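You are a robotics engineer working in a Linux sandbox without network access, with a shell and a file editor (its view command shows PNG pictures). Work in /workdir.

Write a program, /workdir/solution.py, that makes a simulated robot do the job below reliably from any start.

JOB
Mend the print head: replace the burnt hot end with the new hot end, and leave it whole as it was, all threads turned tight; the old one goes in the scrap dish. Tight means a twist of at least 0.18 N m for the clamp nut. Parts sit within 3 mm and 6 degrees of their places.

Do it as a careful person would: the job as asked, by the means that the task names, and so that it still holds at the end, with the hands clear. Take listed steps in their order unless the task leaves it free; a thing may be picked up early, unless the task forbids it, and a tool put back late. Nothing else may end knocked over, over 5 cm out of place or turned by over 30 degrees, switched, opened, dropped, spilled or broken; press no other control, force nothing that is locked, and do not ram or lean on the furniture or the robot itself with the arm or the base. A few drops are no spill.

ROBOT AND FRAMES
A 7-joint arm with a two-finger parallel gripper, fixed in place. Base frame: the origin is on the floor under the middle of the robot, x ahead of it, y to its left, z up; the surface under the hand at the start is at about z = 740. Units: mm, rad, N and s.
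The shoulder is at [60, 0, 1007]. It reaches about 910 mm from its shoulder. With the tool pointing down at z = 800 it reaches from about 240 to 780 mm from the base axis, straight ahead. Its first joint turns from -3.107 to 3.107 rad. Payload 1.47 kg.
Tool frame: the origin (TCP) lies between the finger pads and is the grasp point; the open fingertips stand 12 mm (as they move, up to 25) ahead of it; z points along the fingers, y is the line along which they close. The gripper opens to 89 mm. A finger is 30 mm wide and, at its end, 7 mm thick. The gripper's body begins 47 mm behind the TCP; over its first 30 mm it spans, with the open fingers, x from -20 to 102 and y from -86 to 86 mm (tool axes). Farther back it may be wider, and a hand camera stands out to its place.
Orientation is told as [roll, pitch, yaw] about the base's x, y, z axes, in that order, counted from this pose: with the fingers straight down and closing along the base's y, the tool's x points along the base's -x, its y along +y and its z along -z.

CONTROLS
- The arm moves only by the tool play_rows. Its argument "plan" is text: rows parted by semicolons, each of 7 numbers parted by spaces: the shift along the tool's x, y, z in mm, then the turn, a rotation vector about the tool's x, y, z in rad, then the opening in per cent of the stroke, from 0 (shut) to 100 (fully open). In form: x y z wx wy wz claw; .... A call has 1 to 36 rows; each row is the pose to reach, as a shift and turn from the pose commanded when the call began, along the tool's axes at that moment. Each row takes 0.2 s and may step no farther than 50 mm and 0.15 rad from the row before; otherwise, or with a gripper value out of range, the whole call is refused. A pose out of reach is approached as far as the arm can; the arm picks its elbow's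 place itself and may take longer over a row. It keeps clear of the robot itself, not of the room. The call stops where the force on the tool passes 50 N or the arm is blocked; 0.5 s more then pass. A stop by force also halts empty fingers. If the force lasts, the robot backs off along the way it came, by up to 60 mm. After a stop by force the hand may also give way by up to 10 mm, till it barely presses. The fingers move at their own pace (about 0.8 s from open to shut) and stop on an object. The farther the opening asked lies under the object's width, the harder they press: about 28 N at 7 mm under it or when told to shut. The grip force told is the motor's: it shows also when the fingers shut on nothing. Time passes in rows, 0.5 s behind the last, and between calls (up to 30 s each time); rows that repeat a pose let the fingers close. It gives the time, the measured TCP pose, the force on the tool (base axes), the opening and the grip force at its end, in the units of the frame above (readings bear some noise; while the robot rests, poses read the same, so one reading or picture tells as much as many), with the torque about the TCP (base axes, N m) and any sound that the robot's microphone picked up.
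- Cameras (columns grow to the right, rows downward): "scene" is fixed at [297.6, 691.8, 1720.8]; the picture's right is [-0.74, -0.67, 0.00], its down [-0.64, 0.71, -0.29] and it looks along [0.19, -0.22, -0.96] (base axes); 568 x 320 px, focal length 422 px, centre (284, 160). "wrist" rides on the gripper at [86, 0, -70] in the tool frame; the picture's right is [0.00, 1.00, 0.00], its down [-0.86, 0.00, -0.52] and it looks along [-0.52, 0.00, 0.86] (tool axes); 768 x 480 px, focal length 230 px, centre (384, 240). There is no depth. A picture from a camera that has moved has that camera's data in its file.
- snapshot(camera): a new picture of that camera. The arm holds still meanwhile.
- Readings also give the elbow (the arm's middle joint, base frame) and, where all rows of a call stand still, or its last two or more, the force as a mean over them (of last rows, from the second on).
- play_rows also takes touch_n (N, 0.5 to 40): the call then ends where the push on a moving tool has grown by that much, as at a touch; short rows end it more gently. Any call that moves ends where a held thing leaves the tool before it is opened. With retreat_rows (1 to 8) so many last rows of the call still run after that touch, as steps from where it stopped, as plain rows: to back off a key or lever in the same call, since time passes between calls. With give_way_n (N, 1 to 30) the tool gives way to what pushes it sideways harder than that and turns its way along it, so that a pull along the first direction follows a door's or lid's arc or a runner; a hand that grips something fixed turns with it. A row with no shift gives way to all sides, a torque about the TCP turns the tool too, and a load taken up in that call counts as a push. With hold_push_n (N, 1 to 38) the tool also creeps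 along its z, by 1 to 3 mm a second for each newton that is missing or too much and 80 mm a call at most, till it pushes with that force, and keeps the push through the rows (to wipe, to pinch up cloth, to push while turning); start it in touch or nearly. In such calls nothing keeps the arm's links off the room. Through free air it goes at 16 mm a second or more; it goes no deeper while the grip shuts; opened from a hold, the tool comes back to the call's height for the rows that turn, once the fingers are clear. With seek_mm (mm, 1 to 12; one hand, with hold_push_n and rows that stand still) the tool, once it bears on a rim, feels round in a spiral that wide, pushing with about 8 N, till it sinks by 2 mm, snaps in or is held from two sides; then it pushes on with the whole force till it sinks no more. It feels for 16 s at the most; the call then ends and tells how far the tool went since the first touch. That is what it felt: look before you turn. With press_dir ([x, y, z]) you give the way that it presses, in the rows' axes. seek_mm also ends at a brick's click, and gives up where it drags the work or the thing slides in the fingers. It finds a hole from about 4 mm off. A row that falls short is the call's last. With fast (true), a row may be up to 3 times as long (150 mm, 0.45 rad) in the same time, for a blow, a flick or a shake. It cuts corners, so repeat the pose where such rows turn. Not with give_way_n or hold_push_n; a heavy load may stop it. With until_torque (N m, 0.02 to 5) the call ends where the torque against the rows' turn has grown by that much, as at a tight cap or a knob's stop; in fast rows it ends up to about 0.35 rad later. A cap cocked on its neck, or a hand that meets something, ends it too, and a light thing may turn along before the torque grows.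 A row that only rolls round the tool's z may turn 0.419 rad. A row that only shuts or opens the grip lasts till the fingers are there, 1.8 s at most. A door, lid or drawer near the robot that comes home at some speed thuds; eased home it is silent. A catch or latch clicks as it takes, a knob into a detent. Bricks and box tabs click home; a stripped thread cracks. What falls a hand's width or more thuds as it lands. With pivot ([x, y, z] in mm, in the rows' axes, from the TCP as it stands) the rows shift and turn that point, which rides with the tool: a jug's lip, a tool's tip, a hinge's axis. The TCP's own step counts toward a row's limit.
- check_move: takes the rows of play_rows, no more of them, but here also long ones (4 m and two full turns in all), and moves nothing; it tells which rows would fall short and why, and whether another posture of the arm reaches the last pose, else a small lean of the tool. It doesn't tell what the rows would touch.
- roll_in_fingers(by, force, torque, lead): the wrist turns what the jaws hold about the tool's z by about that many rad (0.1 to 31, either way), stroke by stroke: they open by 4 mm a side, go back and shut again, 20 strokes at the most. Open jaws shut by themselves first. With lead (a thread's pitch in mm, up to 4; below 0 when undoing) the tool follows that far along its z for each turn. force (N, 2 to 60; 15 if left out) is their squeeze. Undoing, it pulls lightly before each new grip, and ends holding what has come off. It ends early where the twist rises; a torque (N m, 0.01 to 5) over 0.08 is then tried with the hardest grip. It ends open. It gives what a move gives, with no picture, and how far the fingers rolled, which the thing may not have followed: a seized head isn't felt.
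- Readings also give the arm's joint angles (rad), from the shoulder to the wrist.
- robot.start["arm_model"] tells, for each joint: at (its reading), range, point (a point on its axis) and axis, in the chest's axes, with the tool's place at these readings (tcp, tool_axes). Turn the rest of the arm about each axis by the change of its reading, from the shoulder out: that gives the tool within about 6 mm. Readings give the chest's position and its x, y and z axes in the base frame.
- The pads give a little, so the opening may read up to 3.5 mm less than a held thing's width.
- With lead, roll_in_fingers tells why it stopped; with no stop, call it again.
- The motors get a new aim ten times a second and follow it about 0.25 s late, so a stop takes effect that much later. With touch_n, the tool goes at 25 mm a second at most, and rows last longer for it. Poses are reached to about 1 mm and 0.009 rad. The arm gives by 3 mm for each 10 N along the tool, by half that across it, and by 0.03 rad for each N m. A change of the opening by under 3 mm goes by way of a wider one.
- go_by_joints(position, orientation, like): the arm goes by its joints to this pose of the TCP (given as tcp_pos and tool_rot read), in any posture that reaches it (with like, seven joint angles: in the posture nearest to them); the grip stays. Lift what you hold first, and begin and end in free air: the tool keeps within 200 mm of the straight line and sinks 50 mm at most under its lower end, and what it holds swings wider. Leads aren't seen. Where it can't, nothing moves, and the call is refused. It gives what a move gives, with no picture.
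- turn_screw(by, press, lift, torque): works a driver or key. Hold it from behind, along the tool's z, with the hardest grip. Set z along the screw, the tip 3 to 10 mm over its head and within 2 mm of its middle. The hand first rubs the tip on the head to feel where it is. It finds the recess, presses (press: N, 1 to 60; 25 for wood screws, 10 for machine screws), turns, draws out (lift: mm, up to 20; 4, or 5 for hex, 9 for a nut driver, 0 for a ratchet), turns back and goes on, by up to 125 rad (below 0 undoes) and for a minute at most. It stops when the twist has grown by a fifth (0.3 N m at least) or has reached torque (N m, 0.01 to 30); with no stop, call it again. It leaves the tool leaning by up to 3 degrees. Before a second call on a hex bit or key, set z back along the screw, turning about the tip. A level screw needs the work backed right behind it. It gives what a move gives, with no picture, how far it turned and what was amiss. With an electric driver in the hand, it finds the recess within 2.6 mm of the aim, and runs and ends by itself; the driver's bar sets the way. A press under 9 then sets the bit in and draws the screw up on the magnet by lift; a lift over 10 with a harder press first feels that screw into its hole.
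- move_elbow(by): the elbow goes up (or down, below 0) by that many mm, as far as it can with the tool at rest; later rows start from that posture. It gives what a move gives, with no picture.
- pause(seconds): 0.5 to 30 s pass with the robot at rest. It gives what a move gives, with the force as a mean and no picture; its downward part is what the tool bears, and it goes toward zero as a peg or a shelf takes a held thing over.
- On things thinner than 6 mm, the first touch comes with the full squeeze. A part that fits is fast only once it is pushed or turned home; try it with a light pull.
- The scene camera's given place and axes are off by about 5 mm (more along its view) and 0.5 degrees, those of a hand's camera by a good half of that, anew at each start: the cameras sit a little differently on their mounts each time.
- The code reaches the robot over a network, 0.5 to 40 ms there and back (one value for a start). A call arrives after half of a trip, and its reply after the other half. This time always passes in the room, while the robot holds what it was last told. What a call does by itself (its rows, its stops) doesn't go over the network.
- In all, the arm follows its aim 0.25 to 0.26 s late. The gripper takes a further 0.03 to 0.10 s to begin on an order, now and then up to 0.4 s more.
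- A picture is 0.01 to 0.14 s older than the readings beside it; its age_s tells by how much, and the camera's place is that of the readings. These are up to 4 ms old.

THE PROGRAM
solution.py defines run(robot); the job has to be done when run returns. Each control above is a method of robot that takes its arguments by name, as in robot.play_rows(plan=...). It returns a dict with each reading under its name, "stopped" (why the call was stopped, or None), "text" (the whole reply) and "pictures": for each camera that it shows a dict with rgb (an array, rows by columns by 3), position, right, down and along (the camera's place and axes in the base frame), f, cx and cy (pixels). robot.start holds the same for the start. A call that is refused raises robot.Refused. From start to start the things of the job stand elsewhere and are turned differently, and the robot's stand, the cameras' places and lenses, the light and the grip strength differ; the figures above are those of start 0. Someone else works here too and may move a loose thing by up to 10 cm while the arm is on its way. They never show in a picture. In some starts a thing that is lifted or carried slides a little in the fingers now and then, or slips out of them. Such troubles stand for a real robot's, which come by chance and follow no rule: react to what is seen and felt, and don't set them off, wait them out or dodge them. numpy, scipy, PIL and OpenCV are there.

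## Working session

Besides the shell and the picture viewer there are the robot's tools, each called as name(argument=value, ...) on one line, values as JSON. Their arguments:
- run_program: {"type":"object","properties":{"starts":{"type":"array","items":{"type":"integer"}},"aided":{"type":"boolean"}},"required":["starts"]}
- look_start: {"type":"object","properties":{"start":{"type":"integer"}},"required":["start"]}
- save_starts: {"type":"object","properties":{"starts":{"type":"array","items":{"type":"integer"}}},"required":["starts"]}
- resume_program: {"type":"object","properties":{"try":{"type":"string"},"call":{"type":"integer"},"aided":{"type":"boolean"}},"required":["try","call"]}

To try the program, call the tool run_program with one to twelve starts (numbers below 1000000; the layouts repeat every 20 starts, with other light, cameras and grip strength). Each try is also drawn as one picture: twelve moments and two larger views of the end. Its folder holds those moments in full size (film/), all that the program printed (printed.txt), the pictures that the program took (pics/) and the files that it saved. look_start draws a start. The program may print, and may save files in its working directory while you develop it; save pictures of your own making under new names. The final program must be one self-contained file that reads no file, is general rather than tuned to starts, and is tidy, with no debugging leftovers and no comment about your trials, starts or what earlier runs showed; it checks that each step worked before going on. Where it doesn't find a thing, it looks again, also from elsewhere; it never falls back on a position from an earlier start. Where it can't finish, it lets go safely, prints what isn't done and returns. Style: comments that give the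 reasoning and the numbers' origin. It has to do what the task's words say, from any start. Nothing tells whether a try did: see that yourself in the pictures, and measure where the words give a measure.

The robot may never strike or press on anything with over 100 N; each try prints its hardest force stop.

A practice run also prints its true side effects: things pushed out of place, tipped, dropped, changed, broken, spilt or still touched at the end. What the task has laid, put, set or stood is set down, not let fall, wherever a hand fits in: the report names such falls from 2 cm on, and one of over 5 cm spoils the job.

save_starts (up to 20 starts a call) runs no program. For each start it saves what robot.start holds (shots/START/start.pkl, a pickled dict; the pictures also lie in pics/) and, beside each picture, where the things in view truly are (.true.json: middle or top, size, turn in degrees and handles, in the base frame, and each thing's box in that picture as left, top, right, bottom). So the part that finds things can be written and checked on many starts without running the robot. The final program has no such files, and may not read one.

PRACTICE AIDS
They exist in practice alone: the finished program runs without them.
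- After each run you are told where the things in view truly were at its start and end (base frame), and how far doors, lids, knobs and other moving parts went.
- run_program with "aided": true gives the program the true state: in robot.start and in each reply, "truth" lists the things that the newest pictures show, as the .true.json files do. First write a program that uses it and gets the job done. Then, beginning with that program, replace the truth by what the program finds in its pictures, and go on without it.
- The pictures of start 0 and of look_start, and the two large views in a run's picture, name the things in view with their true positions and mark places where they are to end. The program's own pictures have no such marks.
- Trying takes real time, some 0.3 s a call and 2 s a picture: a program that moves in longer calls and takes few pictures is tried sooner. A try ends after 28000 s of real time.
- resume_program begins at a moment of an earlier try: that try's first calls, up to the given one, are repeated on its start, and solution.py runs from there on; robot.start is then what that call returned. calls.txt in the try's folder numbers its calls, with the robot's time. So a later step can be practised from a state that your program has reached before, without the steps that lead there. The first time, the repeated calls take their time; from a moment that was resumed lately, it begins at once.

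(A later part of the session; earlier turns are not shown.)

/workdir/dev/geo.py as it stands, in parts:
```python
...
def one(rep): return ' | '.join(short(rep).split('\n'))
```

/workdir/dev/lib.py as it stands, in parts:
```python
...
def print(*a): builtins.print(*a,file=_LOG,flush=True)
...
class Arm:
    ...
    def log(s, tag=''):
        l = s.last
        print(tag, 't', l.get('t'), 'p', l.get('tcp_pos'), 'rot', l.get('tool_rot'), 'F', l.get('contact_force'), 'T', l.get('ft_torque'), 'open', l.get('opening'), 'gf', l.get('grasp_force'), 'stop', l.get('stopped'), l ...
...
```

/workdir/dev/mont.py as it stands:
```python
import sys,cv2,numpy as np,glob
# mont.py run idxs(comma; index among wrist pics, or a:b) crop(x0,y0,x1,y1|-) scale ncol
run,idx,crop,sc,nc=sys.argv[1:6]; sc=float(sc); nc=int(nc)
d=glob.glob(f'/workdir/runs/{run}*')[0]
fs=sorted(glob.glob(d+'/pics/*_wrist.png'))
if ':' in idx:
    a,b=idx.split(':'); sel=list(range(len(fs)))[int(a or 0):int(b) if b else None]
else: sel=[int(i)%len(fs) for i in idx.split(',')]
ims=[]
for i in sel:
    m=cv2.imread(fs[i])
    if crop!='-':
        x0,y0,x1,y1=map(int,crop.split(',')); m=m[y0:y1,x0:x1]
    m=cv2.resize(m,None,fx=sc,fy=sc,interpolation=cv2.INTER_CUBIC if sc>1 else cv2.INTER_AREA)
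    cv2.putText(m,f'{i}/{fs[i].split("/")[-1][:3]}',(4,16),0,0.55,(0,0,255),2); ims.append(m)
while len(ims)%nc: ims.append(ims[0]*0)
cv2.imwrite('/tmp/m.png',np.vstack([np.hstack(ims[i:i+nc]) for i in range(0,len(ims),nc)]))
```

```bash
cd /workdir; d=$(ls -d runs/* | tail -1); echo $d; cat $d/log.txt | cut -c1-170; tail -1 $d/calls.txt; python3 dev/mont.py $(basename $d) 1: 234,120,534,360 1.1 6
```

```text
runs/009_start1
lift t 474.8 p [551.1, 49.3, 844.5] rot [-0.007, -0.007, 0.431] F [-0.1, -1.0, 0.2] T [0.01, -0.02, 0.02] open 25.8 gf 28.4 stop None 
set t 481.8 p [400.8, 260.0, 768.8] rot [-0.002, 0.002, -1.567] F [0.6, -0.4, 0.9] T [-0.02, 0.0, -0.01] open 25.8 gf 28.2 stop stopped in row 7: the force on the tool ch
   TR clamp nut [401.0, 260.0, 747.0] -90.0 0 [740.0, 754.0]
   TR clamp nut [400.0, 200.0, 747.0] 86.0 0 [740.0, 754.0]
   TR print head stand [526.0, 13.0, 765.0] -126.0 0 [740.0, 791.0]
   TR clamp bar [525.0, 13.0, 780.0] -126.0 0 [772.0, 788.0]
   TR burnt hot end [519.0, 19.0, 765.0] -126.0 0 [758.0, 772.0]
bar t 488.4 p [527.5, 11.9, 798.0] rot [0.0, -0.002, -2.197] F [0.6, 0.3, -0.1] T [0.0, 0.0, 0.02] open 60.1 gf 0.2 stop None 
grip t 490.1 p [526.6, 13.1, 797.9] rot [-0.005, 0.007, -2.199] F [-3.5, 2.8, 1.4] T [0.08, 0.08, 0.16] open 46.0 gf 27.9 stop None 
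lift t 491.1 p [526.6, 12.8, 799.2] rot [0.0, -0.002, -2.194] F [-0.6, 2.5, -1.7] T [0.02, 0.08, 0.13] open 46.0 gf 27.7 stop None 
lift t 492.4 p [526.4, 12.8, 803.7] rot [0.004, -0.002, -2.197] F [-2.9, 2.5, -1.1] T [0.06, 0.05, 0.14] open 46.0 gf 27.7 stop None 
lift t 493.5 p [526.3, 12.7, 807.7] rot [0.0, -0.002, -2.199] F [-2.0, 2.1, -0.5] T [0.0, 0.06, 0.13] open 46.0 gf 27.5 stop None 
lift t 494.7 p [526.6, 12.7, 812.4] rot [-0.002, -0.004, -2.199] F [-3.5, 2.2, -1.8] T [0.0, 0.07, 0.15] open 46.0 gf 27.8 stop None 
lift t 496.4 p [528.1, 10.6, 821.4] rot [0.005, 0.007, -2.208] F [0.8, 0.9, 0.1] T [-0.01, 0.01, -0.01] open 46.0 gf 27.8 stop None 
   TR print head stand [526.0, 13.0, 765.0] -126.0 0 [740.0, 791.0]
   TR clamp bar [528.0, 10.0, 804.0] -127.0 1 [795.0, 812.0]
   TR burnt hot end [519.0, 19.0, 765.0] -126.0 0 [758.0, 772.0]
set t 502.6 p [470.7, 189.0, 766.7] rot [0.002, 0.003, -1.574] F [-0.3, -0.7, 1.0] T [0.05, 0.06, 0.04] open 46.0 gf 28.1 stop stopped in row 6: the force on the tool cha
   TR clamp bar [471.0, 189.0, 748.0] -90.0 0 [740.0, 756.0]
   TR print head stand [526.0, 13.0, 765.0] -126.0 0 [740.0, 791.0]
   TR burnt hot end [519.0, 19.0, 765.0] -126.0 0 [758.0, 772.0]
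he t 511.1 p [525.4, 12.0, 787.5] rot [0.0, 0.002, 2.519] F [-2.6, 0.7, 6.2] T [-0.19, 0.17, -0.01] open 44.6 gf 1.2 stop None 
grip t 512.3 p [526.5, 12.6, 788.3] rot [-0.002, 0.005, 2.518] F [0.1, 1.2, 6.1] T [-0.05, 0.04, -0.04] open 30.0 gf 28.0 stop None 
lift t 513.0 p [526.6, 12.6, 788.3] rot [-0.001, 0.002, 2.513] F [0.1, 1.1, 4.8] T [-0.03, -0.05, 0.02] open 30.0 gf 27.9 stop None 
lift t 514.0 p [526.5, 12.6, 788.3] rot [-0.001, 0.0, 2.512] F [2.0, 1.2, 1.9] T [-0.04, -0.09, 0.01] open 30.0 gf 27.6 stop None 
lift t 515.5 p [525.9, 12.7, 793.6] rot [-0.003, -0.003, 2.511] F [3.1, 2.9, -0.4] T [0.07, -0.1, 0.0] open 30.0 gf 27.5 stop None 
lift t 517.1 p [526.1, 11.1, 801.3] rot [0.0, -0.003, 2.51] F [0.5, -0.4, -1.0] T [0.0, -0.02, -0.01] open 30.0 gf 28.5 stop None 
lift t 518.2 p [526.4, 12.0, 805.0] rot [0.0, -0.004, 2.518] F [0.2, 1.2, -1.4] T [0.02, -0.01, -0.02] open 30.0 gf 27.7 stop None 
   TR print head stand [526.0, 13.0, 765.0] -126.0 0 [740.0, 791.0]
   TR burnt hot end [518.0, 18.0, 782.0] -126.0 0 [775.0, 790.0]
set t 526.7 p [687.5, -31.4, 774.2] rot [-0.002, 0.004, -1.523] F [0.8, -0.7, 0.6] T [0.0, 0.01, -0.01] open 30.0 gf 28.1 stop stopped in row 6: the force on the tool cha
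   TR burnt hot end [688.0, -41.0, 751.0] 3.0 0 [744.0, 758.0]
   TR new hot end [529.0, 304.0, 747.0] -122.0 0 [740.0, 754.0]
new t 558.0 p [537.2, 297.1, 767.0] rot [-0.002, -0.007, 2.578] F [0.2, -0.5, 0.2] T [0.0, -0.02, -0.05] open 44.0 gf 0.0 stop None 
grip t 559.1 p [537.2, 297.1, 767.4] rot [-0.004, -0.007, 2.578] F [-0.2, 0.4, 0.7] T [0.04, -0.02, 0.02] open 30.1 gf 28.3 stop None 
   TR new hot end [528.0, 306.0, 830.0] -122.0 0 [823.0, 837.0]
   TR print head stand [526.0, 13.0, 765.0] -126.0 0 [740.0, 791.0]
   TR new hot end [518.0, 18.0, 784.0] -126.0 1 [777.0, 792.0]
hover t 563.8 p [527.2, 11.3, 804.8] rot [0.0, 0.003, 2.511] F [0.0, -1.0, -0.3] T [0.0, -0.04, -0.04] open 30.1 gf 28.2 stop None 
168 563.8 s snapshot
```

View /tmp/m.png

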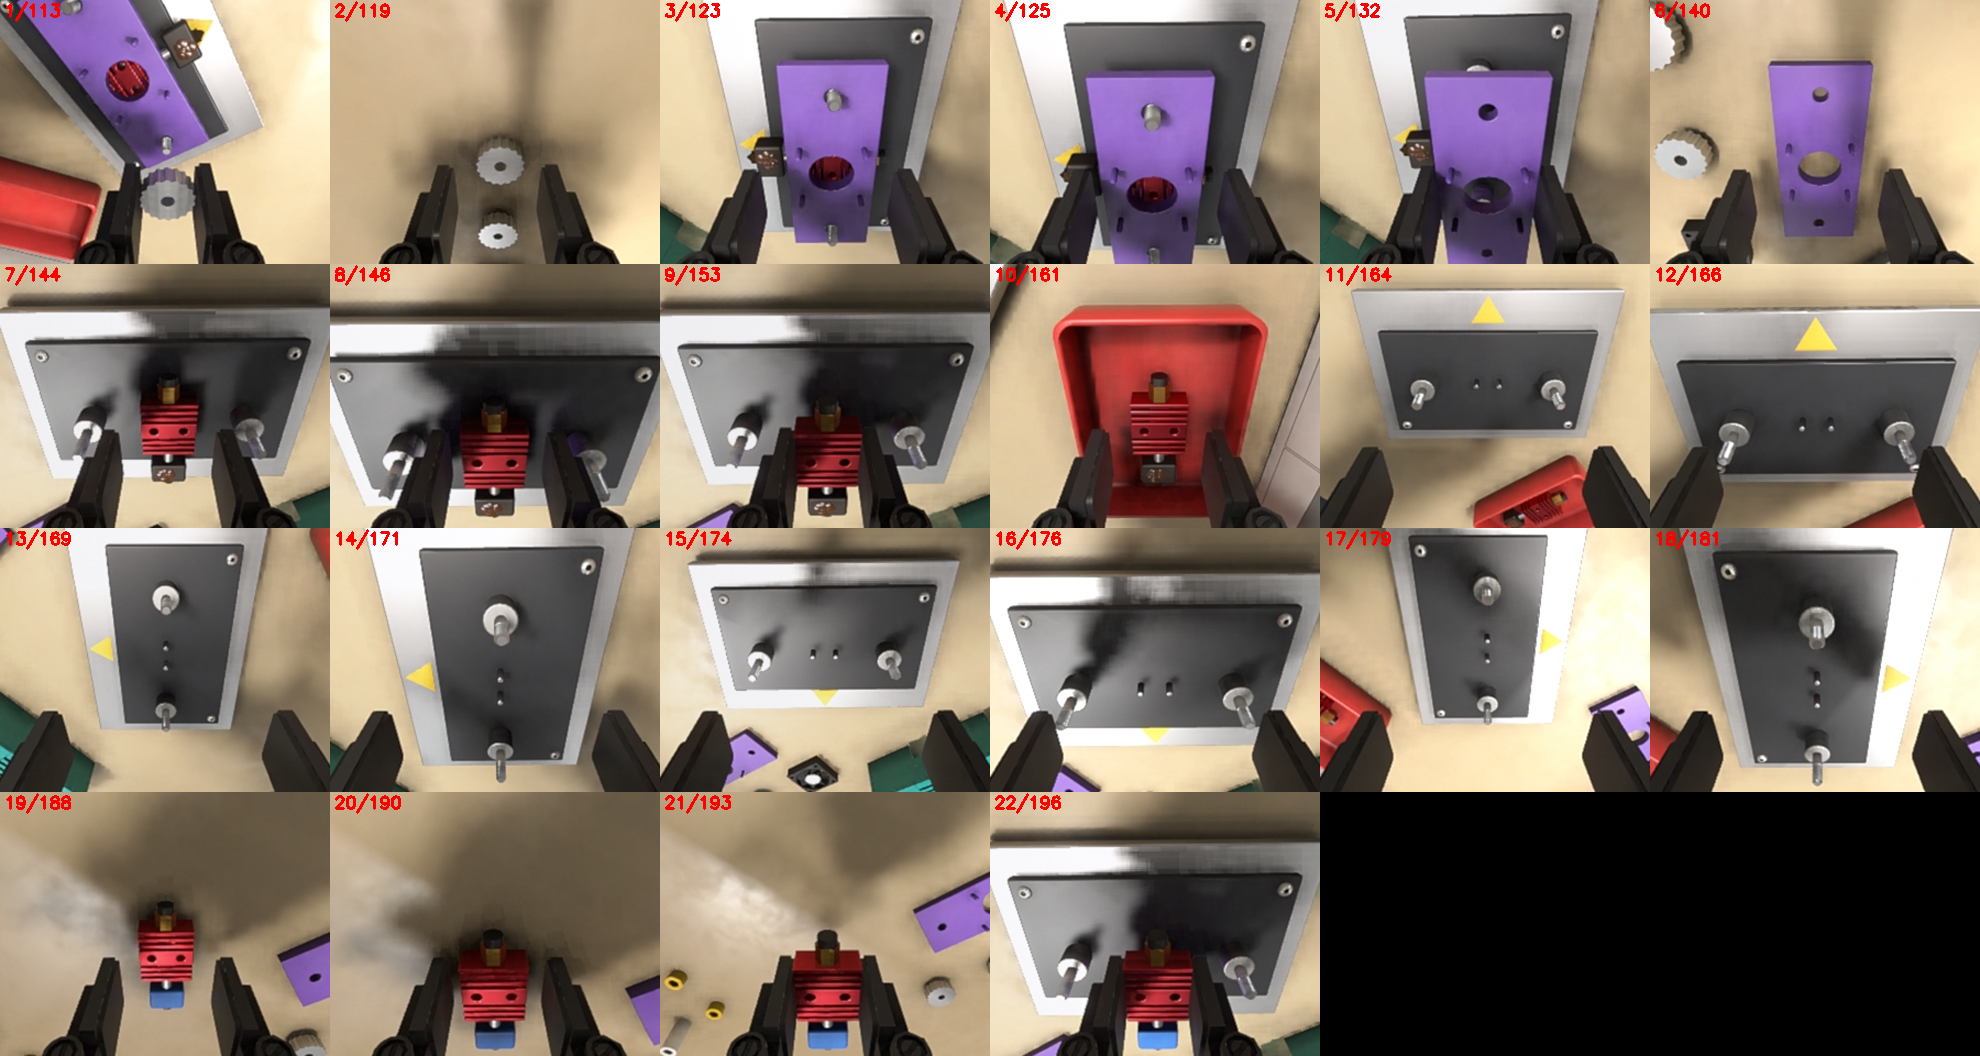

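```bash
cd /workdir; cat > dev/util.py <<'E'
import cv2,json,glob,numpy as np,math
def load(run,n):
    d=glob.glob(f'/workdir/runs/{run}*')[0]
    f=glob.glob(f'{d}/pics/{int(n):03d}_wrist.png')[0]
    p=json.load(open(f[:-3]+'json'))
    for k in('position','right','down','along'): p[k]=np.array(p[k])
    p['rgb']=cv2.imread(f)[...,::-1].copy(); return p
def proj(p,X):
    d=X-p['position']; z=d@p['along']
    return np.stack([p['cx']+p['f']*(d@p['right'])/z,p['cy']+p['f']*(d@p['down'])/z],-1)
def rect(p,c,yaw,z,hw,hh,s,grid=10):
    u,v=np.meshgrid(np.arange(-hw*s,hw*s+1)/s,np.arange(hh*s,-hh*s-1,-1)/s)
    cs,sn=math.cos(yaw),math.sin(yaw)
    X=np.stack([c[0]+cs*u-sn*v,c[1]+sn*u+cs*v,np.full_like(u,z)],-1)
    m=(proj(p,X)-0.5).astype(np.float32)
    im=cv2.remap(p['rgb'],m[...,0],m[...,1],cv2.INTER_CUBIC)[...,::-1].copy()
    if grid:
        for x in range(-hw//grid*grid,hw+1,grid):
            for y in range(-hh//grid*grid,hh+1,grid):
                cv2.drawMarker(im,(int((x+hw)*s),int((hh-y)*s)),(0,255,0) if x or y else (0,0,255),cv2.MARKER_CROSS,5,1)
    return im
def sheet(ims,nc,f='/tmp/m.png'):
    ims=list(ims); h=max(i.shape[0] for i in ims); w=max(i.shape[1] for i in ims)
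    ims=[cv2.copyMakeBorder(i,0,h-i.shape[0],0,w-i.shape[1],cv2.BORDER_CONSTANT) for i in ims]
    while len(ims)%nc: ims.append(ims[0]*0)
    cv2.imwrite(f,np.vstack([np.hstack(ims[i:i+nc]) for i in range(0,len(ims),nc)]))
E
cd dev; python3 - <<'E'
from util import *
c=(526.4,12.6);y=math.radians(-126)
sheet([rect(load('009',n),c,y,758,95,70,4) for n in (166,171,176,181)],2)
E
```

```text
(no output)
```

View /tmp/m.png

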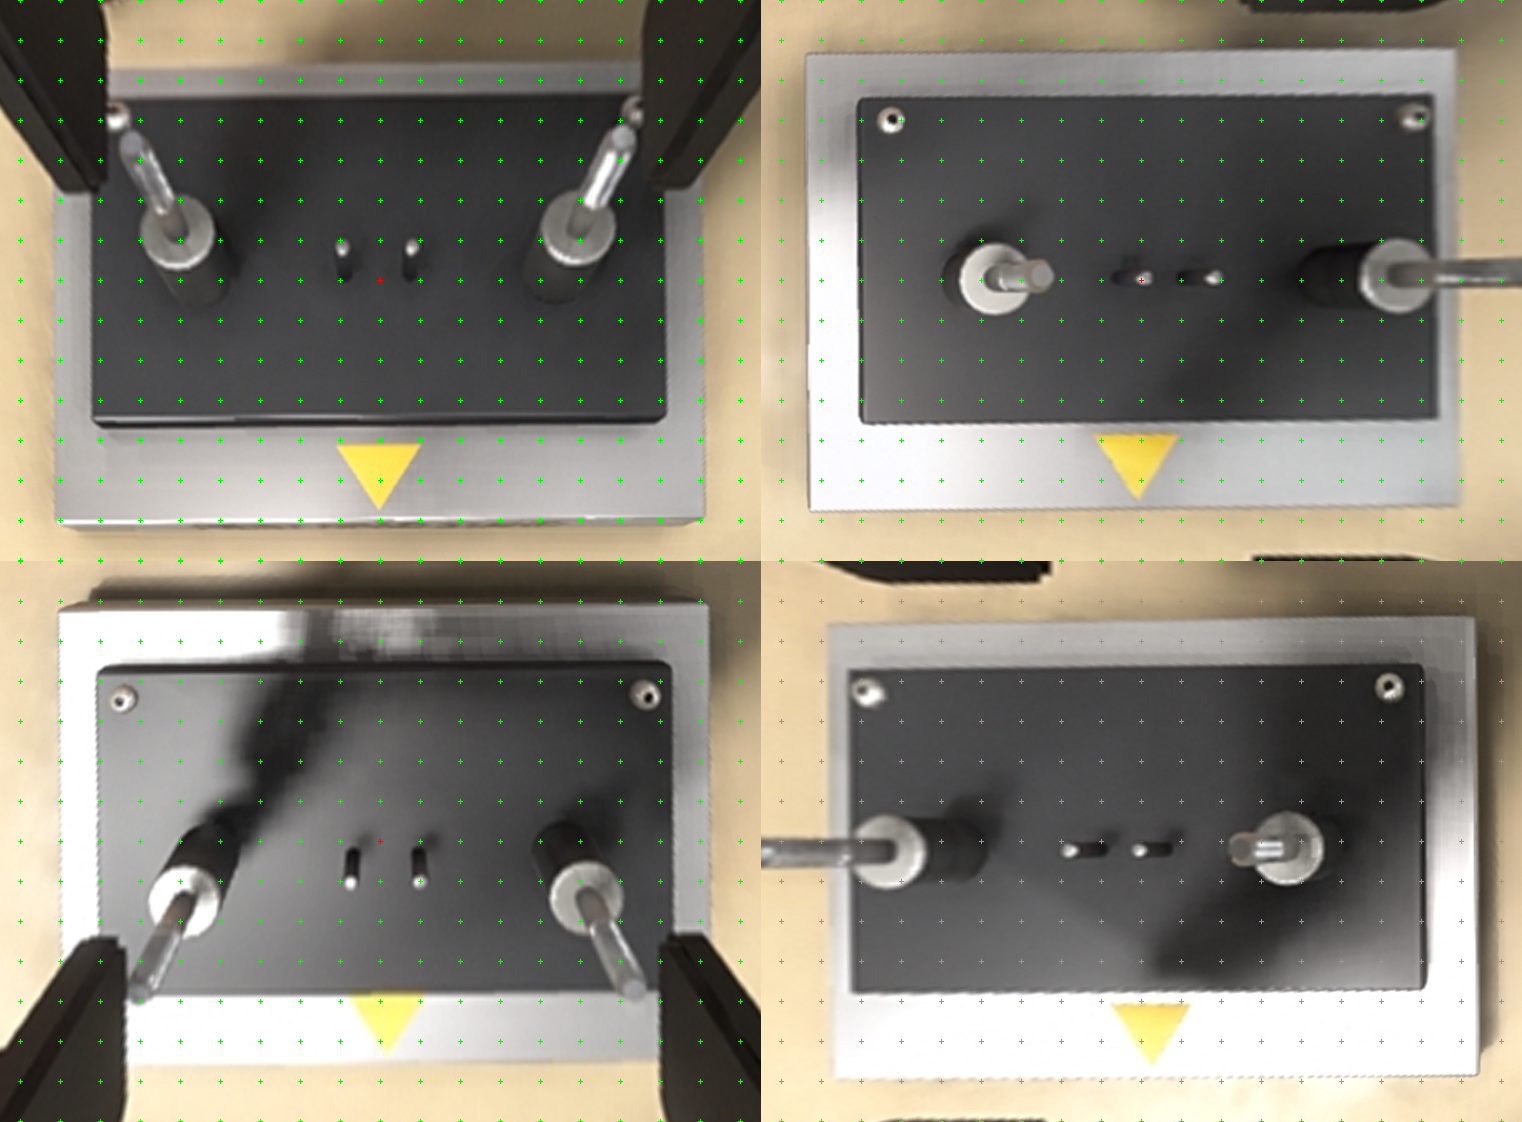

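```bash
cd /workdir/dev; python3 - <<'E'
from util import *
def crop(run,n,x,y,h=55,s=4): return cv2.resize(load(run,n)['rgb'][y-h:y+h,x-h:x+h,::-1],None,fx=s,fy=s,interpolation=cv2.INTER_CUBIC)
ims=[crop('009',113,386,295),crop('009',119,388,295),crop('009',188,385,275),crop('009',193,385,295),crop('007',66,392,268),crop('007',59,386,295),crop('009',144,388,270),
rect(load('003',26),(529,304),math.radians(-122),754,36,46,4.7)]
sheet(ims,4)
E
```

```text
(no output)
```

View /tmp/m.png

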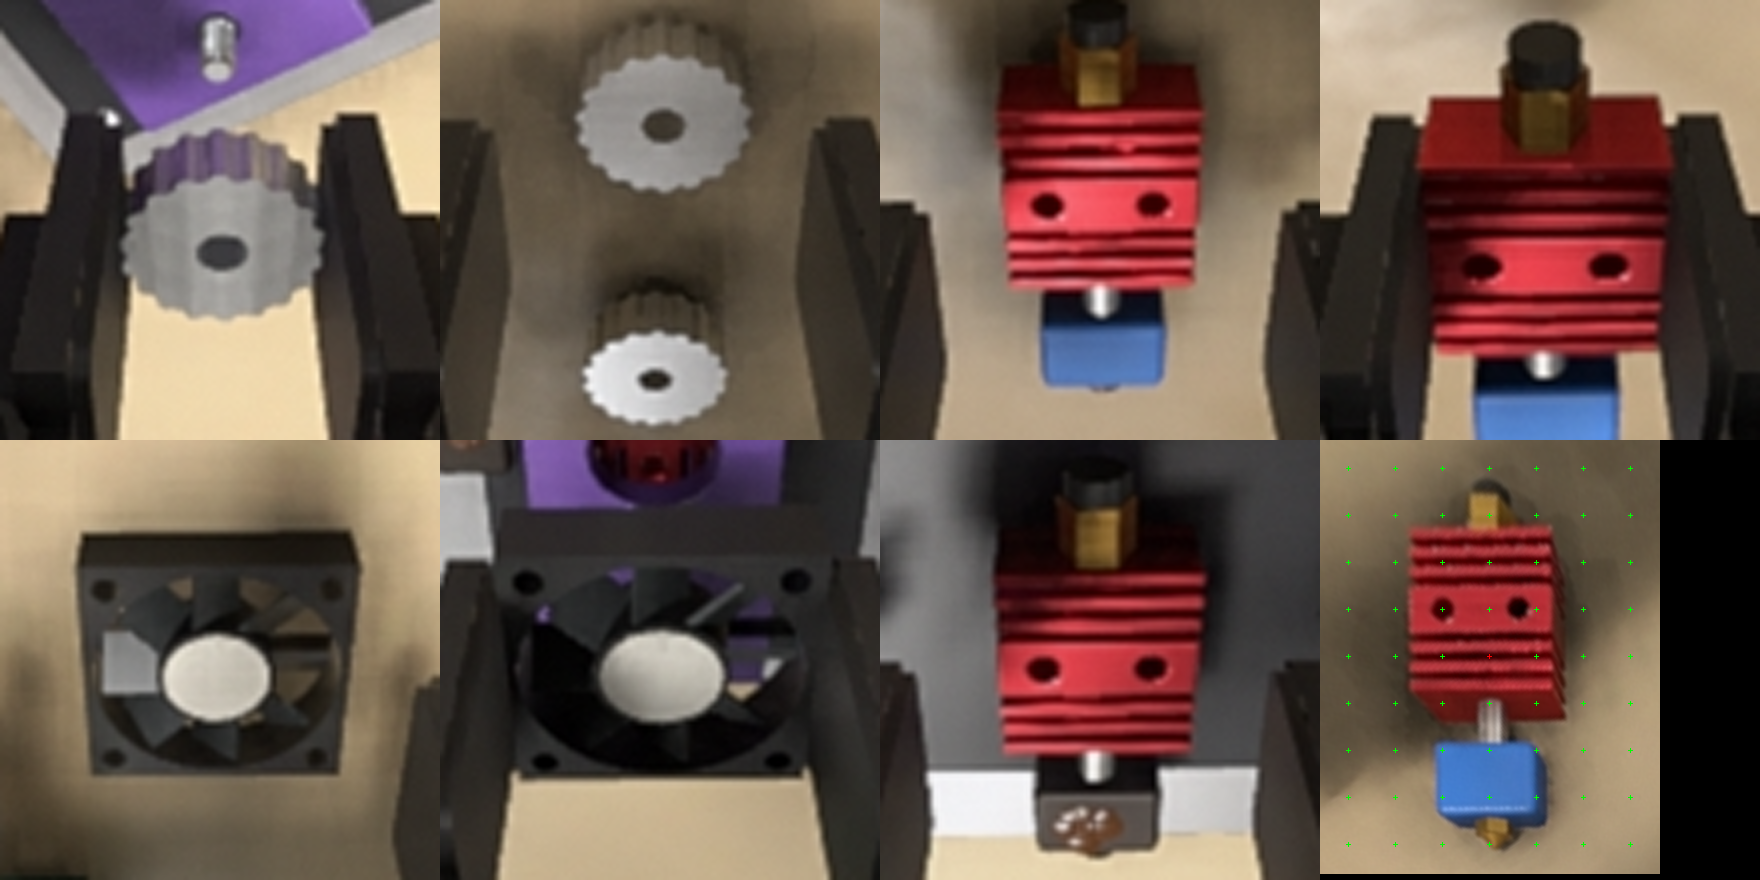

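```bash
mkdir -p /workdir/src; cd /workdir; cat > src/a_head.py <<'E'
"""Swap the hot end of a print head.

The leaflet's order of assembly is hot end, clamp bar, two nuts, fan, cowl. The
program takes these off in reverse, lays them on free table, puts the burnt hot
end into the scrap dish and builds the head up again round the new one.

Every part is measured in the hand camera by fitting the edges of a small solid
model. Lengths are mm, angles rad, poses 4 x 4 matrices in the base frame.
"""
import math

import cv2
import numpy as np
from scipy import ndimage
from scipy.spatial.transform import Rotation

# ------------------------------------------------------------------ geometry

UP = np.array([0.0, 0.0, 1.0])
TOOL_DOWN = np.diag([-1.0, 1.0, -1.0])  # the tool's axes at roll = pitch = yaw = 0


def wrap(angle, period=2 * math.pi):
    return (angle + period / 2) % period - period / 2


def frame(position=(0, 0, 0), rotation=np.eye(3)):
    pose = np.eye(4)
    pose[:3, :3], pose[:3, 3] = rotation, position
    return pose


def flat(x=0.0, y=0.0, z=0.0, yaw=0.0):
    """The pose of a thing that lies level."""
    c, s = math.cos(yaw), math.sin(yaw)
    return frame((x, y, z), [[c, -s, 0], [s, c, 0], [0, 0, 1]])


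def nudge(delta):
    """A shift and a rotation vector as a pose."""
    return frame(delta[:3], Rotation.from_rotvec(delta[3:]).as_matrix())


def inverse(pose):
    return frame(-pose[:3, :3].T @ pose[:3, 3], pose[:3, :3].T)


def apply(pose, points):
    return np.asarray(points, float) @ pose[:3, :3].T + pose[:3, 3]


def yaw_of(pose):
    return math.atan2(pose[1, 0], pose[0, 0])


def tilt_of(pose):
    return math.acos(min(1.0, abs(pose[2, 2])))


def raised(pose, by):
    return flat(z=by) @ pose


def gap(a, b):
    """The level distance between two poses."""
    return float(np.linalg.norm(a[:2, 3] - b[:2, 3]))

E
cat > src/b_models.py <<'E'

# -------------------------------------------------------------------- models

def share(weights):
    """A colour measure that is a share of the brightness, so that shade leaves it alone."""
    return lambda rgb: rgb @ np.array(weights, np.float32) / (rgb.sum(-1) + 30)


def lightness(rgb):
    return 0.25 * np.log(rgb.sum(-1) + 60)


# Each tone is higher on its paint than on the beige table and the grey metal.
TONES = {
    'teal': share([-1, 0.5, 0.5]),
    'purple': share([0, -1, 1]),
    'red': share([1, -1, 0]),
    'blue': share([-1, 0, 1]),
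    'yellow': share([0.5, 0.5, -1]),
    'light': lightness,
    'dark': lambda rgb: -lightness(rgb),
    'steel': lambda rgb: 1.5 * share([-1, 0, 1])(rgb) + 0.5 * lightness(rgb),
}


class Prism:
    """A convex outline (anticlockwise) drawn up from z0 to z1, with points along its edges.

    A solid prism hides what is behind it and shows its silhouette. A mark (a
    hole's mouth, a label, a polished top face) shows only its rim at z1.
    """

    def __init__(self, outline, z0, z1, tone, mark=False, solid=None, step=2.0):
        self.tone, self.mark = tone, mark
        self.solid = not mark if solid is None else solid
        a = np.c_[np.array(outline, float), np.zeros(len(outline))]
        side = np.roll(a, -1, 0) - a
        length = np.linalg.norm(side, axis=1)
        along = side / length[:, None]
        out = np.cross(along, UP)
        self.normals = np.vstack([out, UP, -UP])
        self.offsets = np.r_[(out * a).sum(1), z1, -z0]
        self.corners = np.vstack([a + z0 * UP, a + z1 * UP])

        def spread(span):
            # Long edges keep 1 mm from their ends, where corners are rounded.
            n = max(1, round(span / step))
            inset = 1.0 if span > 6 else 0.0
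            return inset + (np.arange(n) + 0.5) / n * (span - 2 * inset)

        rows = []  # point, direction, and the normals of the two faces that meet there
        for i in range(len(a)):
            for s in spread(length[i]):
                rows.append((a[i] + s * along[i] + z1 * UP, along[i], UP, out[i]))
                if not mark:
                    rows.append((a[i] + s * along[i] + z0 * UP, along[i], -UP, out[i]))
            if not mark:
                rows += [(a[i] + (z0 + s) * UP, UP, out[i - 1], out[i]) for s in spread(z1 - z0)]
        self.points, self.along, self.face_a, self.face_b = np.array(rows).transpose(1, 0, 2)

    def edges(self, eye):
        """Points, directions and outward directions of the edges seen from eye."""
        to_eye = eye - self.points
        front_a, front_b = (to_eye * self.face_a).sum(1) > 0, (to_eye * self.face_b).sum(1) > 0
        if self.mark:
            return self.points[front_a], self.along[front_a], self.face_b[front_a]
        rim = front_a != front_b
        return self.points[rim], self.along[rim], (self.face_a + self.face_b)[rim]

    def hides(self, points, eye, skin=0.4):
        """Which points have this prism, less a skin, between them and the eye."""
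        depth = points @ self.normals.T - self.offsets + skin
        rate = (eye - points) @ self.normals.T
        cross = -depth / np.where(np.abs(rate) < 1e-9, 1e-9, rate)
        enter = np.where(rate < 0, cross, 0).max(1)
        leave = np.where(rate >= 0, cross, 1).min(1)
        return np.maximum(enter, 0) < np.minimum(leave, 1)


def oblong(x0, x1, y0, y1):
    return [(x0, y0), (x1, y0), (x1, y1), (x0, y1)]


def centred(length, width):
    return oblong(-length / 2, length / 2, -width / 2, width / 2)


def circle(radius, x=0.0, y=0.0, n=20):
    r = radius / math.cos(math.pi / n)  # the sides' middles lie on the circle
    return [(x + r * math.cos(2 * math.pi * k / n), y + r * math.sin(2 * math.pi * k / n))
            for k in range(n)]

E
cat > src/c_parts.py <<'E'

STUD_X = 44.0
STAND = [Prism(oblong(-72, 72, -35, 45), 12, 18, 'dark', step=3),
         Prism([(0, -57), (10.5, -40), (-10.5, -40)], 12, 12, 'yellow', mark=True),
         Prism(centred(170, 120), 0, 12, 'steel', mark=True, step=5),
         *[Prism(circle(8, x), 18, 32, 'light', mark=True, solid=True) for x in (-STUD_X, STUD_X)]]
COWL = [Prism(centred(127, 56), 0, 42, 'teal', step=3)]
BAR = [Prism(centred(116, 46), 0, 8, 'purple')]
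FAN = [Prism(centred(40, 40), 0, 10, 'dark'), Prism(circle(8), 10, 10, 'light', mark=True)]
NUT = [Prism(circle(12.5, n=36), 0, 14, 'steel', mark=True, solid=True), Prism(circle(3.2, n=14), 14, 14, 'dark', mark=True)]
HOT_END = [Prism(centred(30, 35), 0, 14, 'red'),
           *[Prism(circle(2.3, x, n=10), 14, 14, 'dark', mark=True) for x in (-8, 8)],
           Prism(oblong(-10, 10, -42, -28), 1, 13, 'blue')]
E
cat > src/d_vision.py <<'E'

# -------------------------------------------------------------------- vision

def finger_reach(opening):
    """How far the fingertips stand ahead of the TCP: they swing on 55 mm links, 12 mm open, 25 at most."""
    return math.sqrt(54.8 ** 2 - (opening / 2 - 9.5) ** 2) - 29.7


def finger_blocks(opening):
    """Both fingers and their links in the tool frame, a little oversize, as things that hide."""
    tip, inner = finger_reach(opening), opening / 2 - 1.2
    blocks = []
    for outer, z0, z1 in ((10, tip - 40, tip + 1.5), (16, tip - 70, tip - 20), (34, tip - 90, tip - 42)):
        for y0, y1 in ((inner, inner + outer), (-inner - outer, -inner)):
            blocks.append(Prism(oblong(-18, 18, y0, y1), z0, z1, None, step=100))
    return blocks


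class View:
    """A picture and its camera. `mount` corrects the told camera pose, in the camera's own axes."""

    def __init__(self, picture, mount=np.eye(4), tool=None, opening=None):
        self.rgb = np.asarray(picture['rgb'], np.float32)
        self.told = frame(picture['position'], Rotation.from_matrix(
            np.array([picture['right'], picture['down'], picture['along']]).T).as_matrix())
        self.pose = self.told @ mount
        self.f = picture['f']
        self.centre = np.array([picture['cx'], picture['cy']]) - 0.5  # as array indices
        self.tool = tool
        self.fingers = [] if tool is None else [(finger_blocks(opening), tool)]
        # The gripper's body fills the lowest eighth of the hand camera's picture.
        self.last_row = len(self.rgb) - 3 if tool is None else 0.87 * len(self.rgb)

    def project(self, points, pose=None):
        p = apply(inverse(self.pose if pose is None else pose), points)
        return self.centre + self.f * p[..., :2] / np.maximum(p[..., 2:], 1.0)

    def on_level(self, pixels, z):
        """Where the rays through these pixels meet the level z."""
        xy = (np.asarray(pixels, float) - self.centre) / self.f
        rays = np.concatenate([xy, np.ones_like(xy[..., :1])], -1) @ self.pose[:3, :3].T
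        return self.pose[:3, 3] + rays * (z - self.pose[2, 3]) / np.minimum(rays[..., 2:], -1e-3)

    def sees(self, points, others=()):
        """Which points are in the picture and hidden by neither the fingers nor the other things."""
        px = self.project(points)
        seen = ((px > 2).all(1) & (px[:, 0] < self.rgb.shape[1] - 3) & (px[:, 1] < self.last_row))
        for model, pose in [*self.fingers, *others]:
            back = inverse(pose)
            local, eye = apply(back, points), apply(back, self.pose[:3, 3])
            for prism in model:
                if prism.solid:
                    seen &= ~prism.hides(local, eye)
        return seen

    def colours(self, pixels):
        px = pixels.astype(np.float32)
        return cv2.remap(self.rgb, px[..., 0], px[..., 1], cv2.INTER_CUBIC,
                         borderMode=cv2.BORDER_REPLICATE).clip(0, 255)


def match_edges(view, model, pose, reach, others=()):
    """Search across each visible model edge, `reach` pixels either way, for a step of its tone.

    Returns the model points, the picture's outward normals there, where along
    those the edges lie, and how far that is from the model (nan: none found).
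    """
    eye = apply(inverse(pose), view.pose[:3, 3])
    steps = np.arange(-2 * reach - 4, 2 * reach + 5) * 0.5
    found = [(np.zeros((0, 3)), np.zeros((0, 2)), np.zeros(0), np.zeros(0))]
    for prism in model:
        if prism.tone is None:
            continue
        points, along, out = prism.edges(eye)
        seen = view.sees(apply(pose, points), [(model, pose), *others])
        if not seen.any():
            continue
        points, along, out = points[seen], along[seen], out[seen]
        px = view.project(apply(pose, points))
        tangent = view.project(apply(pose, points + 0.1 * along)) - px
        tangent /= np.linalg.norm(tangent, axis=1, keepdims=True) + 1e-9
        normal = tangent[:, ::-1] * [1, -1]
        normal *= np.sign(((view.project(apply(pose, points + 0.1 * out)) - px) * normal).sum(1))[:, None]
        line = px[:, None] + steps[:, None] * normal[:, None]
        rgb = sum(view.colours(line + side * tangent[:, None]) for side in (-0.7, 0, 0.7)) / 3
        # The tone picks the edge; the plain colour slope places it, as blur doesn't shift that.
        slope = np.linalg.norm(rgb[:, 2:] - rgb[:, :-2], axis=2)
        before, peak, after = slope[:, 2:-4], slope[:, 3:-3], slope[:, 4:-2]
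        tone = TONES[prism.tone](rgb)
        drop = tone[:, 1:-7] - tone[:, 7:-1]
        at = steps[4:-4]
        score = np.where((peak >= before) & (peak >= after) & (peak > 5) & (drop > 0.03),
                         np.minimum(drop, 0.25) * np.exp(-0.5 * (at / reach) ** 2), 0)
        rows, best = np.arange(len(px)), score.argmax(1)
        b, p, a = before[rows, best], peak[rows, best], after[rows, best]
        offset = at[best] + 0.25 * (a - b) / np.maximum(2 * p - a - b, 1e-6)
        offset[score[rows, best] <= 0] = np.nan
        found.append((points, normal, (px * normal).sum(1) + offset, offset))
    return [np.concatenate(column) for column in zip(*found)]


def agreement(view, model, pose, others=(), within=1.0):
    """The share of the visible model edges that the picture shows within a pixel, and their number."""
    offset = match_edges(view, model, pose, 2, others)[3]
    return float((np.abs(offset) < within).sum() / max(len(offset), 1)), len(offset)


ON_TABLE = (30, 30, 0, 0, 0, 1)  # spreads of x, y, z and the three turns; 0 holds a value fixed
# "Off by about 2.5 mm and 0.3 degrees", says the robot's description of the hand camera.
MOUNT_SPREAD = (3, 3, 3, 0.006, 0.006, 0.006)


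def fit(views, model, pose, spread=ON_TABLE, reaches=(8, 5, 3, 2, 2), others=(), calibrate=False):
    """Move a model till its edges lie on those in the views; with calibrate, the camera mount too."""
    spread = np.r_[spread, MOUNT_SPREAD if calibrate else np.zeros(6)].astype(float)
    free = np.flatnonzero(spread)
    probe = np.tile([0.01, 0.01, 0.01, 1e-4, 1e-4, 1e-4], 2)
    x = np.zeros(12)
    for reach in reaches:
        if calibrate:
            for view in views:
                view.pose = view.told @ nudge(x[6:])
        matches = []
        for view in views:
            points, normal, target, _ = match_edges(view, model, pose @ nudge(x[:6]), reach, others)
            ok = np.isfinite(target)
            matches.append((view, points[ok], normal[ok], target[ok]))

        def misses(x):
            body, mount = pose @ nudge(x[:6]), nudge(x[6:])
            return np.concatenate([
                (view.project(apply(body, points), view.told @ mount if calibrate else None)
                 * normal).sum(1) - target for view, points, normal, target in matches])

        miss = misses(x)
        if len(miss) < 6:
            break
        slopes = np.stack([(misses(x + probe[i] * np.eye(12)[i]) - miss) / probe[i] for i in free], 1)
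        step = np.zeros(len(free))
        for width in np.geomspace(reach, max(0.5, reach / 5), 6):
            # Cauchy weights drop stray edges; neighbours err alike, so each counts as one pixel of noise.
            weight = 1 / (1 + ((miss + slopes @ step) / width) ** 2) ** 2
            step = -np.linalg.solve(slopes.T @ (slopes * weight[:, None]) + np.diag(spread[free] ** -2),
                                    slopes.T @ (weight * miss) + x[free] / spread[free] ** 2)
        x[free] += step
    if calibrate:
        for view in views:
            view.pose = view.told @ nudge(x[6:])
    return pose @ nudge(x[:6])


def placed(model, pose):
    """The model's prisms moved level by a pose, for a thing that sits on another."""
    moved = []
    for prism in model:
        copy = Prism.__new__(Prism)
        copy.__dict__.update(prism.__dict__)
        copy.points, copy.corners = apply(pose, prism.points), apply(pose, prism.corners)
        for name in ('along', 'face_a', 'face_b', 'normals'):
            setattr(copy, name, getattr(prism, name) @ pose[:3, :3].T)
        copy.offsets = prism.offsets + copy.normals @ pose[:3, 3]
        moved.append(copy)
    return moved

E
cat >> dev/util.py <<'E'
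import types
def src(*names):
    ns={}
    for f in sorted(glob.glob('/workdir/src/*.py')):
        if not names or f.split('/')[-1][0] in names: exec(compile(open(f).read(),f,'exec'),ns)
    return ns
def tool_from(p):
    C=np.eye(4); C[:3,:3]=np.array([p['right'],p['down'],p['along']]).T; C[:3,3]=p['position']
    M=np.eye(4); M[:3,:3]=np.array([[0,1,0],[-0.8567,0,-0.5159],[-0.5159,0,0.8567]]).T; M[:3,3]=[85.8,0,-70.3]
    return C@np.linalg.inv(M)
def draw(S,v,model,pose,others=(),s=3,pad=15,box=None):
    pts,n,t,off=S['match_edges'](v,model,pose,2,others)
    px=v.project(S['apply'](pose,pts)) if len(pts) else v.project(pose[None,:3,3])
    if box: c=v.project(pose[:3,3]+[0,0,10]); lo=(c-box).astype(int).clip(0); hi=lo+2*box
    else: lo=(px.min(0)-pad).astype(int).clip(0); hi=(px.max(0)+pad).astype(int)
    im=cv2.resize(v.rgb[lo[1]:hi[1],lo[0]:hi[0],::-1].astype(np.uint8),None,fx=s,fy=s,interpolation=cv2.INTER_CUBIC)
    for p,o in zip(px,off):
        q=((p-lo+0.5)*s-0.5)
        cv2.circle(im,(int(round(q[0])),int(round(q[1]))),1,(0,255,0) if abs(o)<1 else (0,0,255),-1)
    return im
E
cat > dev/t1.py <<'E'
from util import *
S=src(); globals().update(S)
np.set_printoptions(precision=3,suppress=True,linewidth=150)
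def V(run,n,op,m=np.eye(4)):
    p=load(run,n); return View(p,m,tool_from(p),op)
vs=[V('009',n,88.8) for n in (164,166,169,171,174,176,179,181)]
def dimfit(vs,mk,d0,pose,cal=False,spread=ON_TABLE,it=4,others=()):
    from scipy.optimize import least_squares
    d=np.array(d0,float)
    for _ in range(it):
        m=mk(d); pose=fit(vs,m,pose,spread,calibrate=cal,others=others)
        # residual as a function of dims: nearest sample on the perturbed model
        ms=[]
        for v in vs:
            for k,pr in enumerate(m):
                if pr.tone is None: continue
                mm=[q if q is pr else types.SimpleNamespace(tone=None,solid=q.solid,hides=q.hides) for q in m]
                P,n,t,o=match_edges(v,mm,pose,2,others); ok=np.isfinite(o)
                idx=[np.argmin(np.linalg.norm(pr.points-p,axis=1)) for p in P[ok]]
                ms.append((v,k,np.array(idx,int),n[ok],t[ok]))
        J=[]
        for i in range(len(d)):
            m2=mk(d+1e-4*np.eye(len(d))[i]); 
            if any(len(a.points)!=len(b.points) for a,b in zip(m,m2)): m2=mk(d-1e-4*np.eye(len(d))[i]); sg=-1
            else: sg=1
            J.append([sg*(b.points-a.points)/1e-4 for a,b in zip(m,m2)])
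        sp=np.array(spread,float)+1e-7
        def res(x):
            dd=x[12:]; b=pose@nudge(x[:6]); r=[]
            for v,k,idx,n,t in ms:
                P=(m[k].points+sum(dd[i]*J[i][k] for i in range(len(d))))[idx]
                r.append((v.project(apply(b,P),v.pose@nudge(x[6:12]))*n).sum(1)-t)
            return np.concatenate(r+[x[:6]/sp*0.1,x[6:12]/(np.array(MOUNT_SPREAD)*(1 if cal else 1e-6))*0.1,dd*0.05])
        r=least_squares(res,np.zeros(12+len(d)),loss='cauchy',f_scale=0.3,x_scale='jac')
        d+=r.x[12:]; pose=pose@nudge(r.x[:6])
    print('dims',d,'pose',pose[:3,3],math.degrees(yaw_of(pose)),'rms',np.median(np.abs(r.fun))*1.48)
    return d,pose
def mk(d): return [Prism(oblong(-d[0],d[0],d[1],d[2]), d[3], 18, 'dark', step=3),
         Prism([(0, d[4]), (d[5], d[6]), (-d[5], d[6])], d[3], d[3], 'yellow', mark=True),
         Prism(centred(170, 120), 0, d[3], 'steel', mark=True, step=5),
         *[Prism(circle(d[7], x), 18, d[8], 'light', mark=True, solid=True) for x in (-d[9], d[9])]]
if __name__=='__main__':
    d,pose=dimfit(vs,mk,[72,-35,45,12,-57,10.5,-40,8,32,44],flat(526.4,12.6,740,math.radians(-126)),True)
    pose=fit(vs,mk(d),pose,calibrate=True)
    mount=inverse(vs[0].told)@vs[0].pose; print(mount[:3,3],Rotation.from_matrix(mount[:3,:3]).as_rotvec()); np.save('mount1.npy',mount)
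    for v in vs:
        p=fit([v],mk(d),pose); print(p[:3,3],round(math.degrees(yaw_of(p)),2),agreement(v,mk(d),p))
    sheet([draw(S,vs[i],mk(d),pose,s=2) for i in (1,3,5)],3)
E
cd dev; time python3 t1.py
```

```text
dims [ 72.018 -35.551  46.013  12.432 -57.212  10.954 -40.246   8.02   32.055  44.262] pose [525.405  12.943 740.   ] -126.62507853659991 rms 0.3381346872995982
[-1.198 -2.452 -1.007] [-0.006  0.001  0.003]
[525.321  13.069 740.   ] -125.56 (0.9706744868035191, 341)
[525.518  12.726 740.   ] -125.52 (0.979381443298969, 291)
[525.385  12.841 740.   ] -125.58 (0.9354838709677419, 341)
[525.57   13.135 740.   ] -125.59 (0.9325513196480938, 341)
[525.467  12.895 740.   ] -125.53 (0.9557522123893806, 339)
[525.362  13.011 740.   ] -125.62 (0.8842105263157894, 285)
[525.435  12.863 740.   ] -125.7 (0.9794721407624634, 341)
[525.37   12.965 740.   ] -125.65 (0.9090909090909091, 341)
real	0m20.321s
user	0m14.430s
sys	0m5.842s
```

View /tmp/m.png

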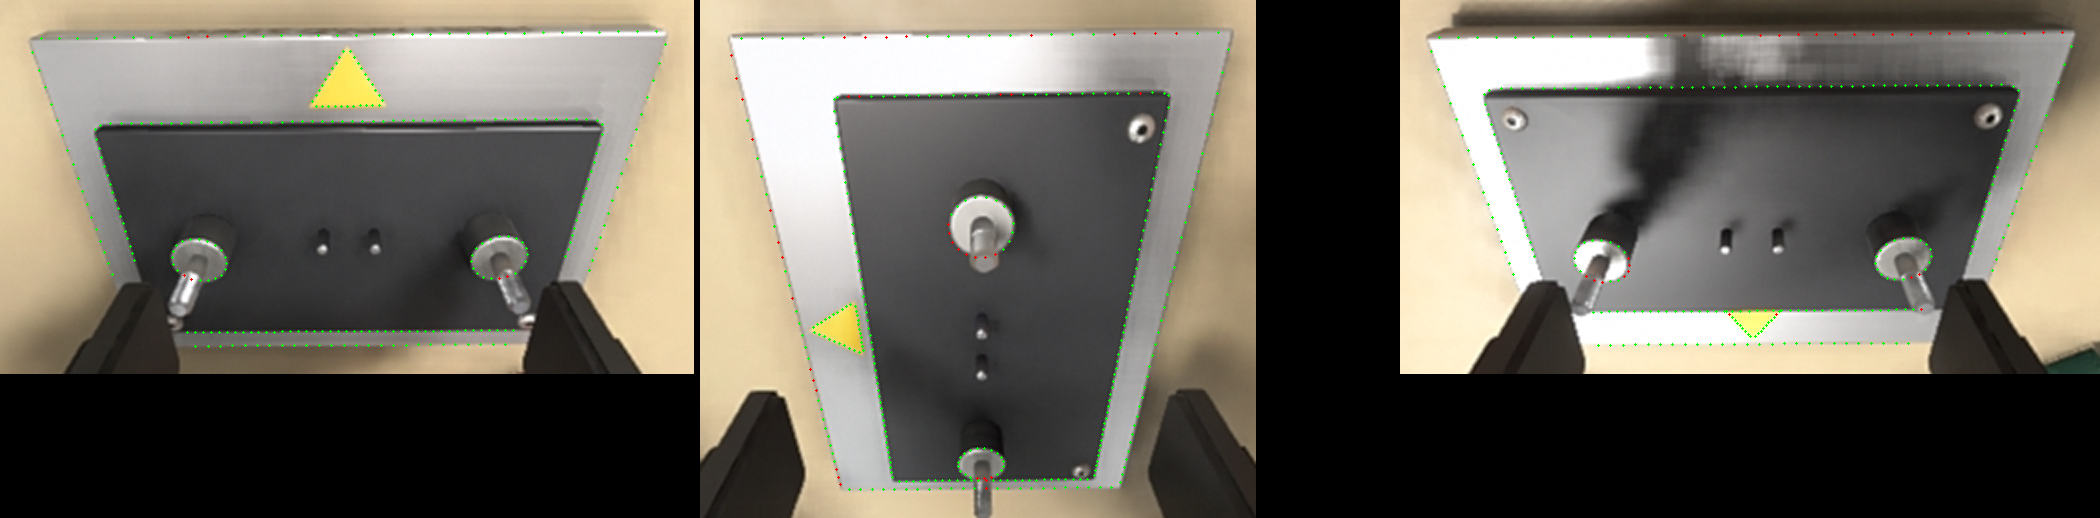

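```bash
cd /workdir/dev; cat > t2.py <<'E'
from t1 import *
m=np.load('mount1.npy'); r=math.radians; out=[]
def go(name,vs,mk,d0,pose,others=(),s=3,box=None):
    print(name); d,p=dimfit(vs,mk,d0,pose,others=others,it=3); print([agreement(v,mk(d),p,others) for v in vs]); out.append(draw(S,vs[-1],mk(d),p,others,s=s,box=box)); return p
go('cowl',[V('003',n,88.7,m) for n in(17,19,21)]+[V('004',22,75.5,m)],lambda d:[Prism(centred(d[0],d[1]),0,42,'teal',step=3)],[127,56],flat(526.5,12.7,758,r(-126)),s=1.6)
go('bar',[V('009',140,60,m)],lambda d:[Prism(centred(d[0],d[1]),0,8,'purple')],[116,46],flat(471,189,740,r(-90)),s=2)
go('fan',[V('007',66,54,m)],lambda d:[Prism(centred(d[0],d[0]),0,10,'dark'),Prism(circle(d[1]),d[2],d[2],'light',mark=True)],[40,8,10],flat(401.5,120,740,r(-90)),s=4)
go('nut',[V('009',119,40,m)],lambda d:[Prism(circle(d[0],n=36),0,14,'steel',mark=True,solid=True),Prism(circle(d[1],n=14),14,14,'dark',mark=True)],[12.5,3.2],flat(401,260,740,0),s=5)
hy=r(-122)
go('hot',[V('003',26,88.7,m),V('009',190,44,m),V('009',188,44,m)],lambda d:[Prism(oblong(-d[0],d[0],d[1],d[2]),0,14,'red'),*[Prism(circle(d[3],x,n=10),14,14,'dark',mark=True) for x in(-d[4],d[4])],Prism(oblong(-d[5],d[5],d[6],d[7]),d[8],d[9],'blue')],[15,-17.5,17.5,2.3,8,10,-42,-28,1,13],flat(529,304,740,hy)@flat(0,10),s=3)
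sheet(out,5)
E
python3 t2.py
```

```text
cowl
dims [127.568  56.231] pose [526.39   12.727 758.   ] -125.75367174037176 rms 0.3450194300919043
[(0.9473684210526315, 152), (0.9452054794520548, 146), (0.9338842975206612, 121), (0.756578947368421, 152)]
bar
dims [117.15   46.392] pose [470.644 188.099 740.   ] -90.20875464826754 rms 0.09502104687521751
[(1.0, 172)]
fan
dims [40.404  8.191  9.833] pose [401.229 119.303 740.   ] -89.88851920312793 rms 0.09586201969298827
[(0.990909090909091, 110)]
nut
dims [13.607  3.381] pose [400.577 258.989 740.   ] 0.7256007436309703 rms 0.07507006140720023
[(0.66, 50)]
hot
dims [ 14.989 -15.766  16.917   2.405   8.11   10.644 -41.974 -27.661   1.115  13.58 ] pose [536.091 299.406 740.   ] -121.57027121543491 rms 0.37127847704344275
[(0.75, 144), (0.916030534351145, 131), (0.9166666666666666, 144)]
```

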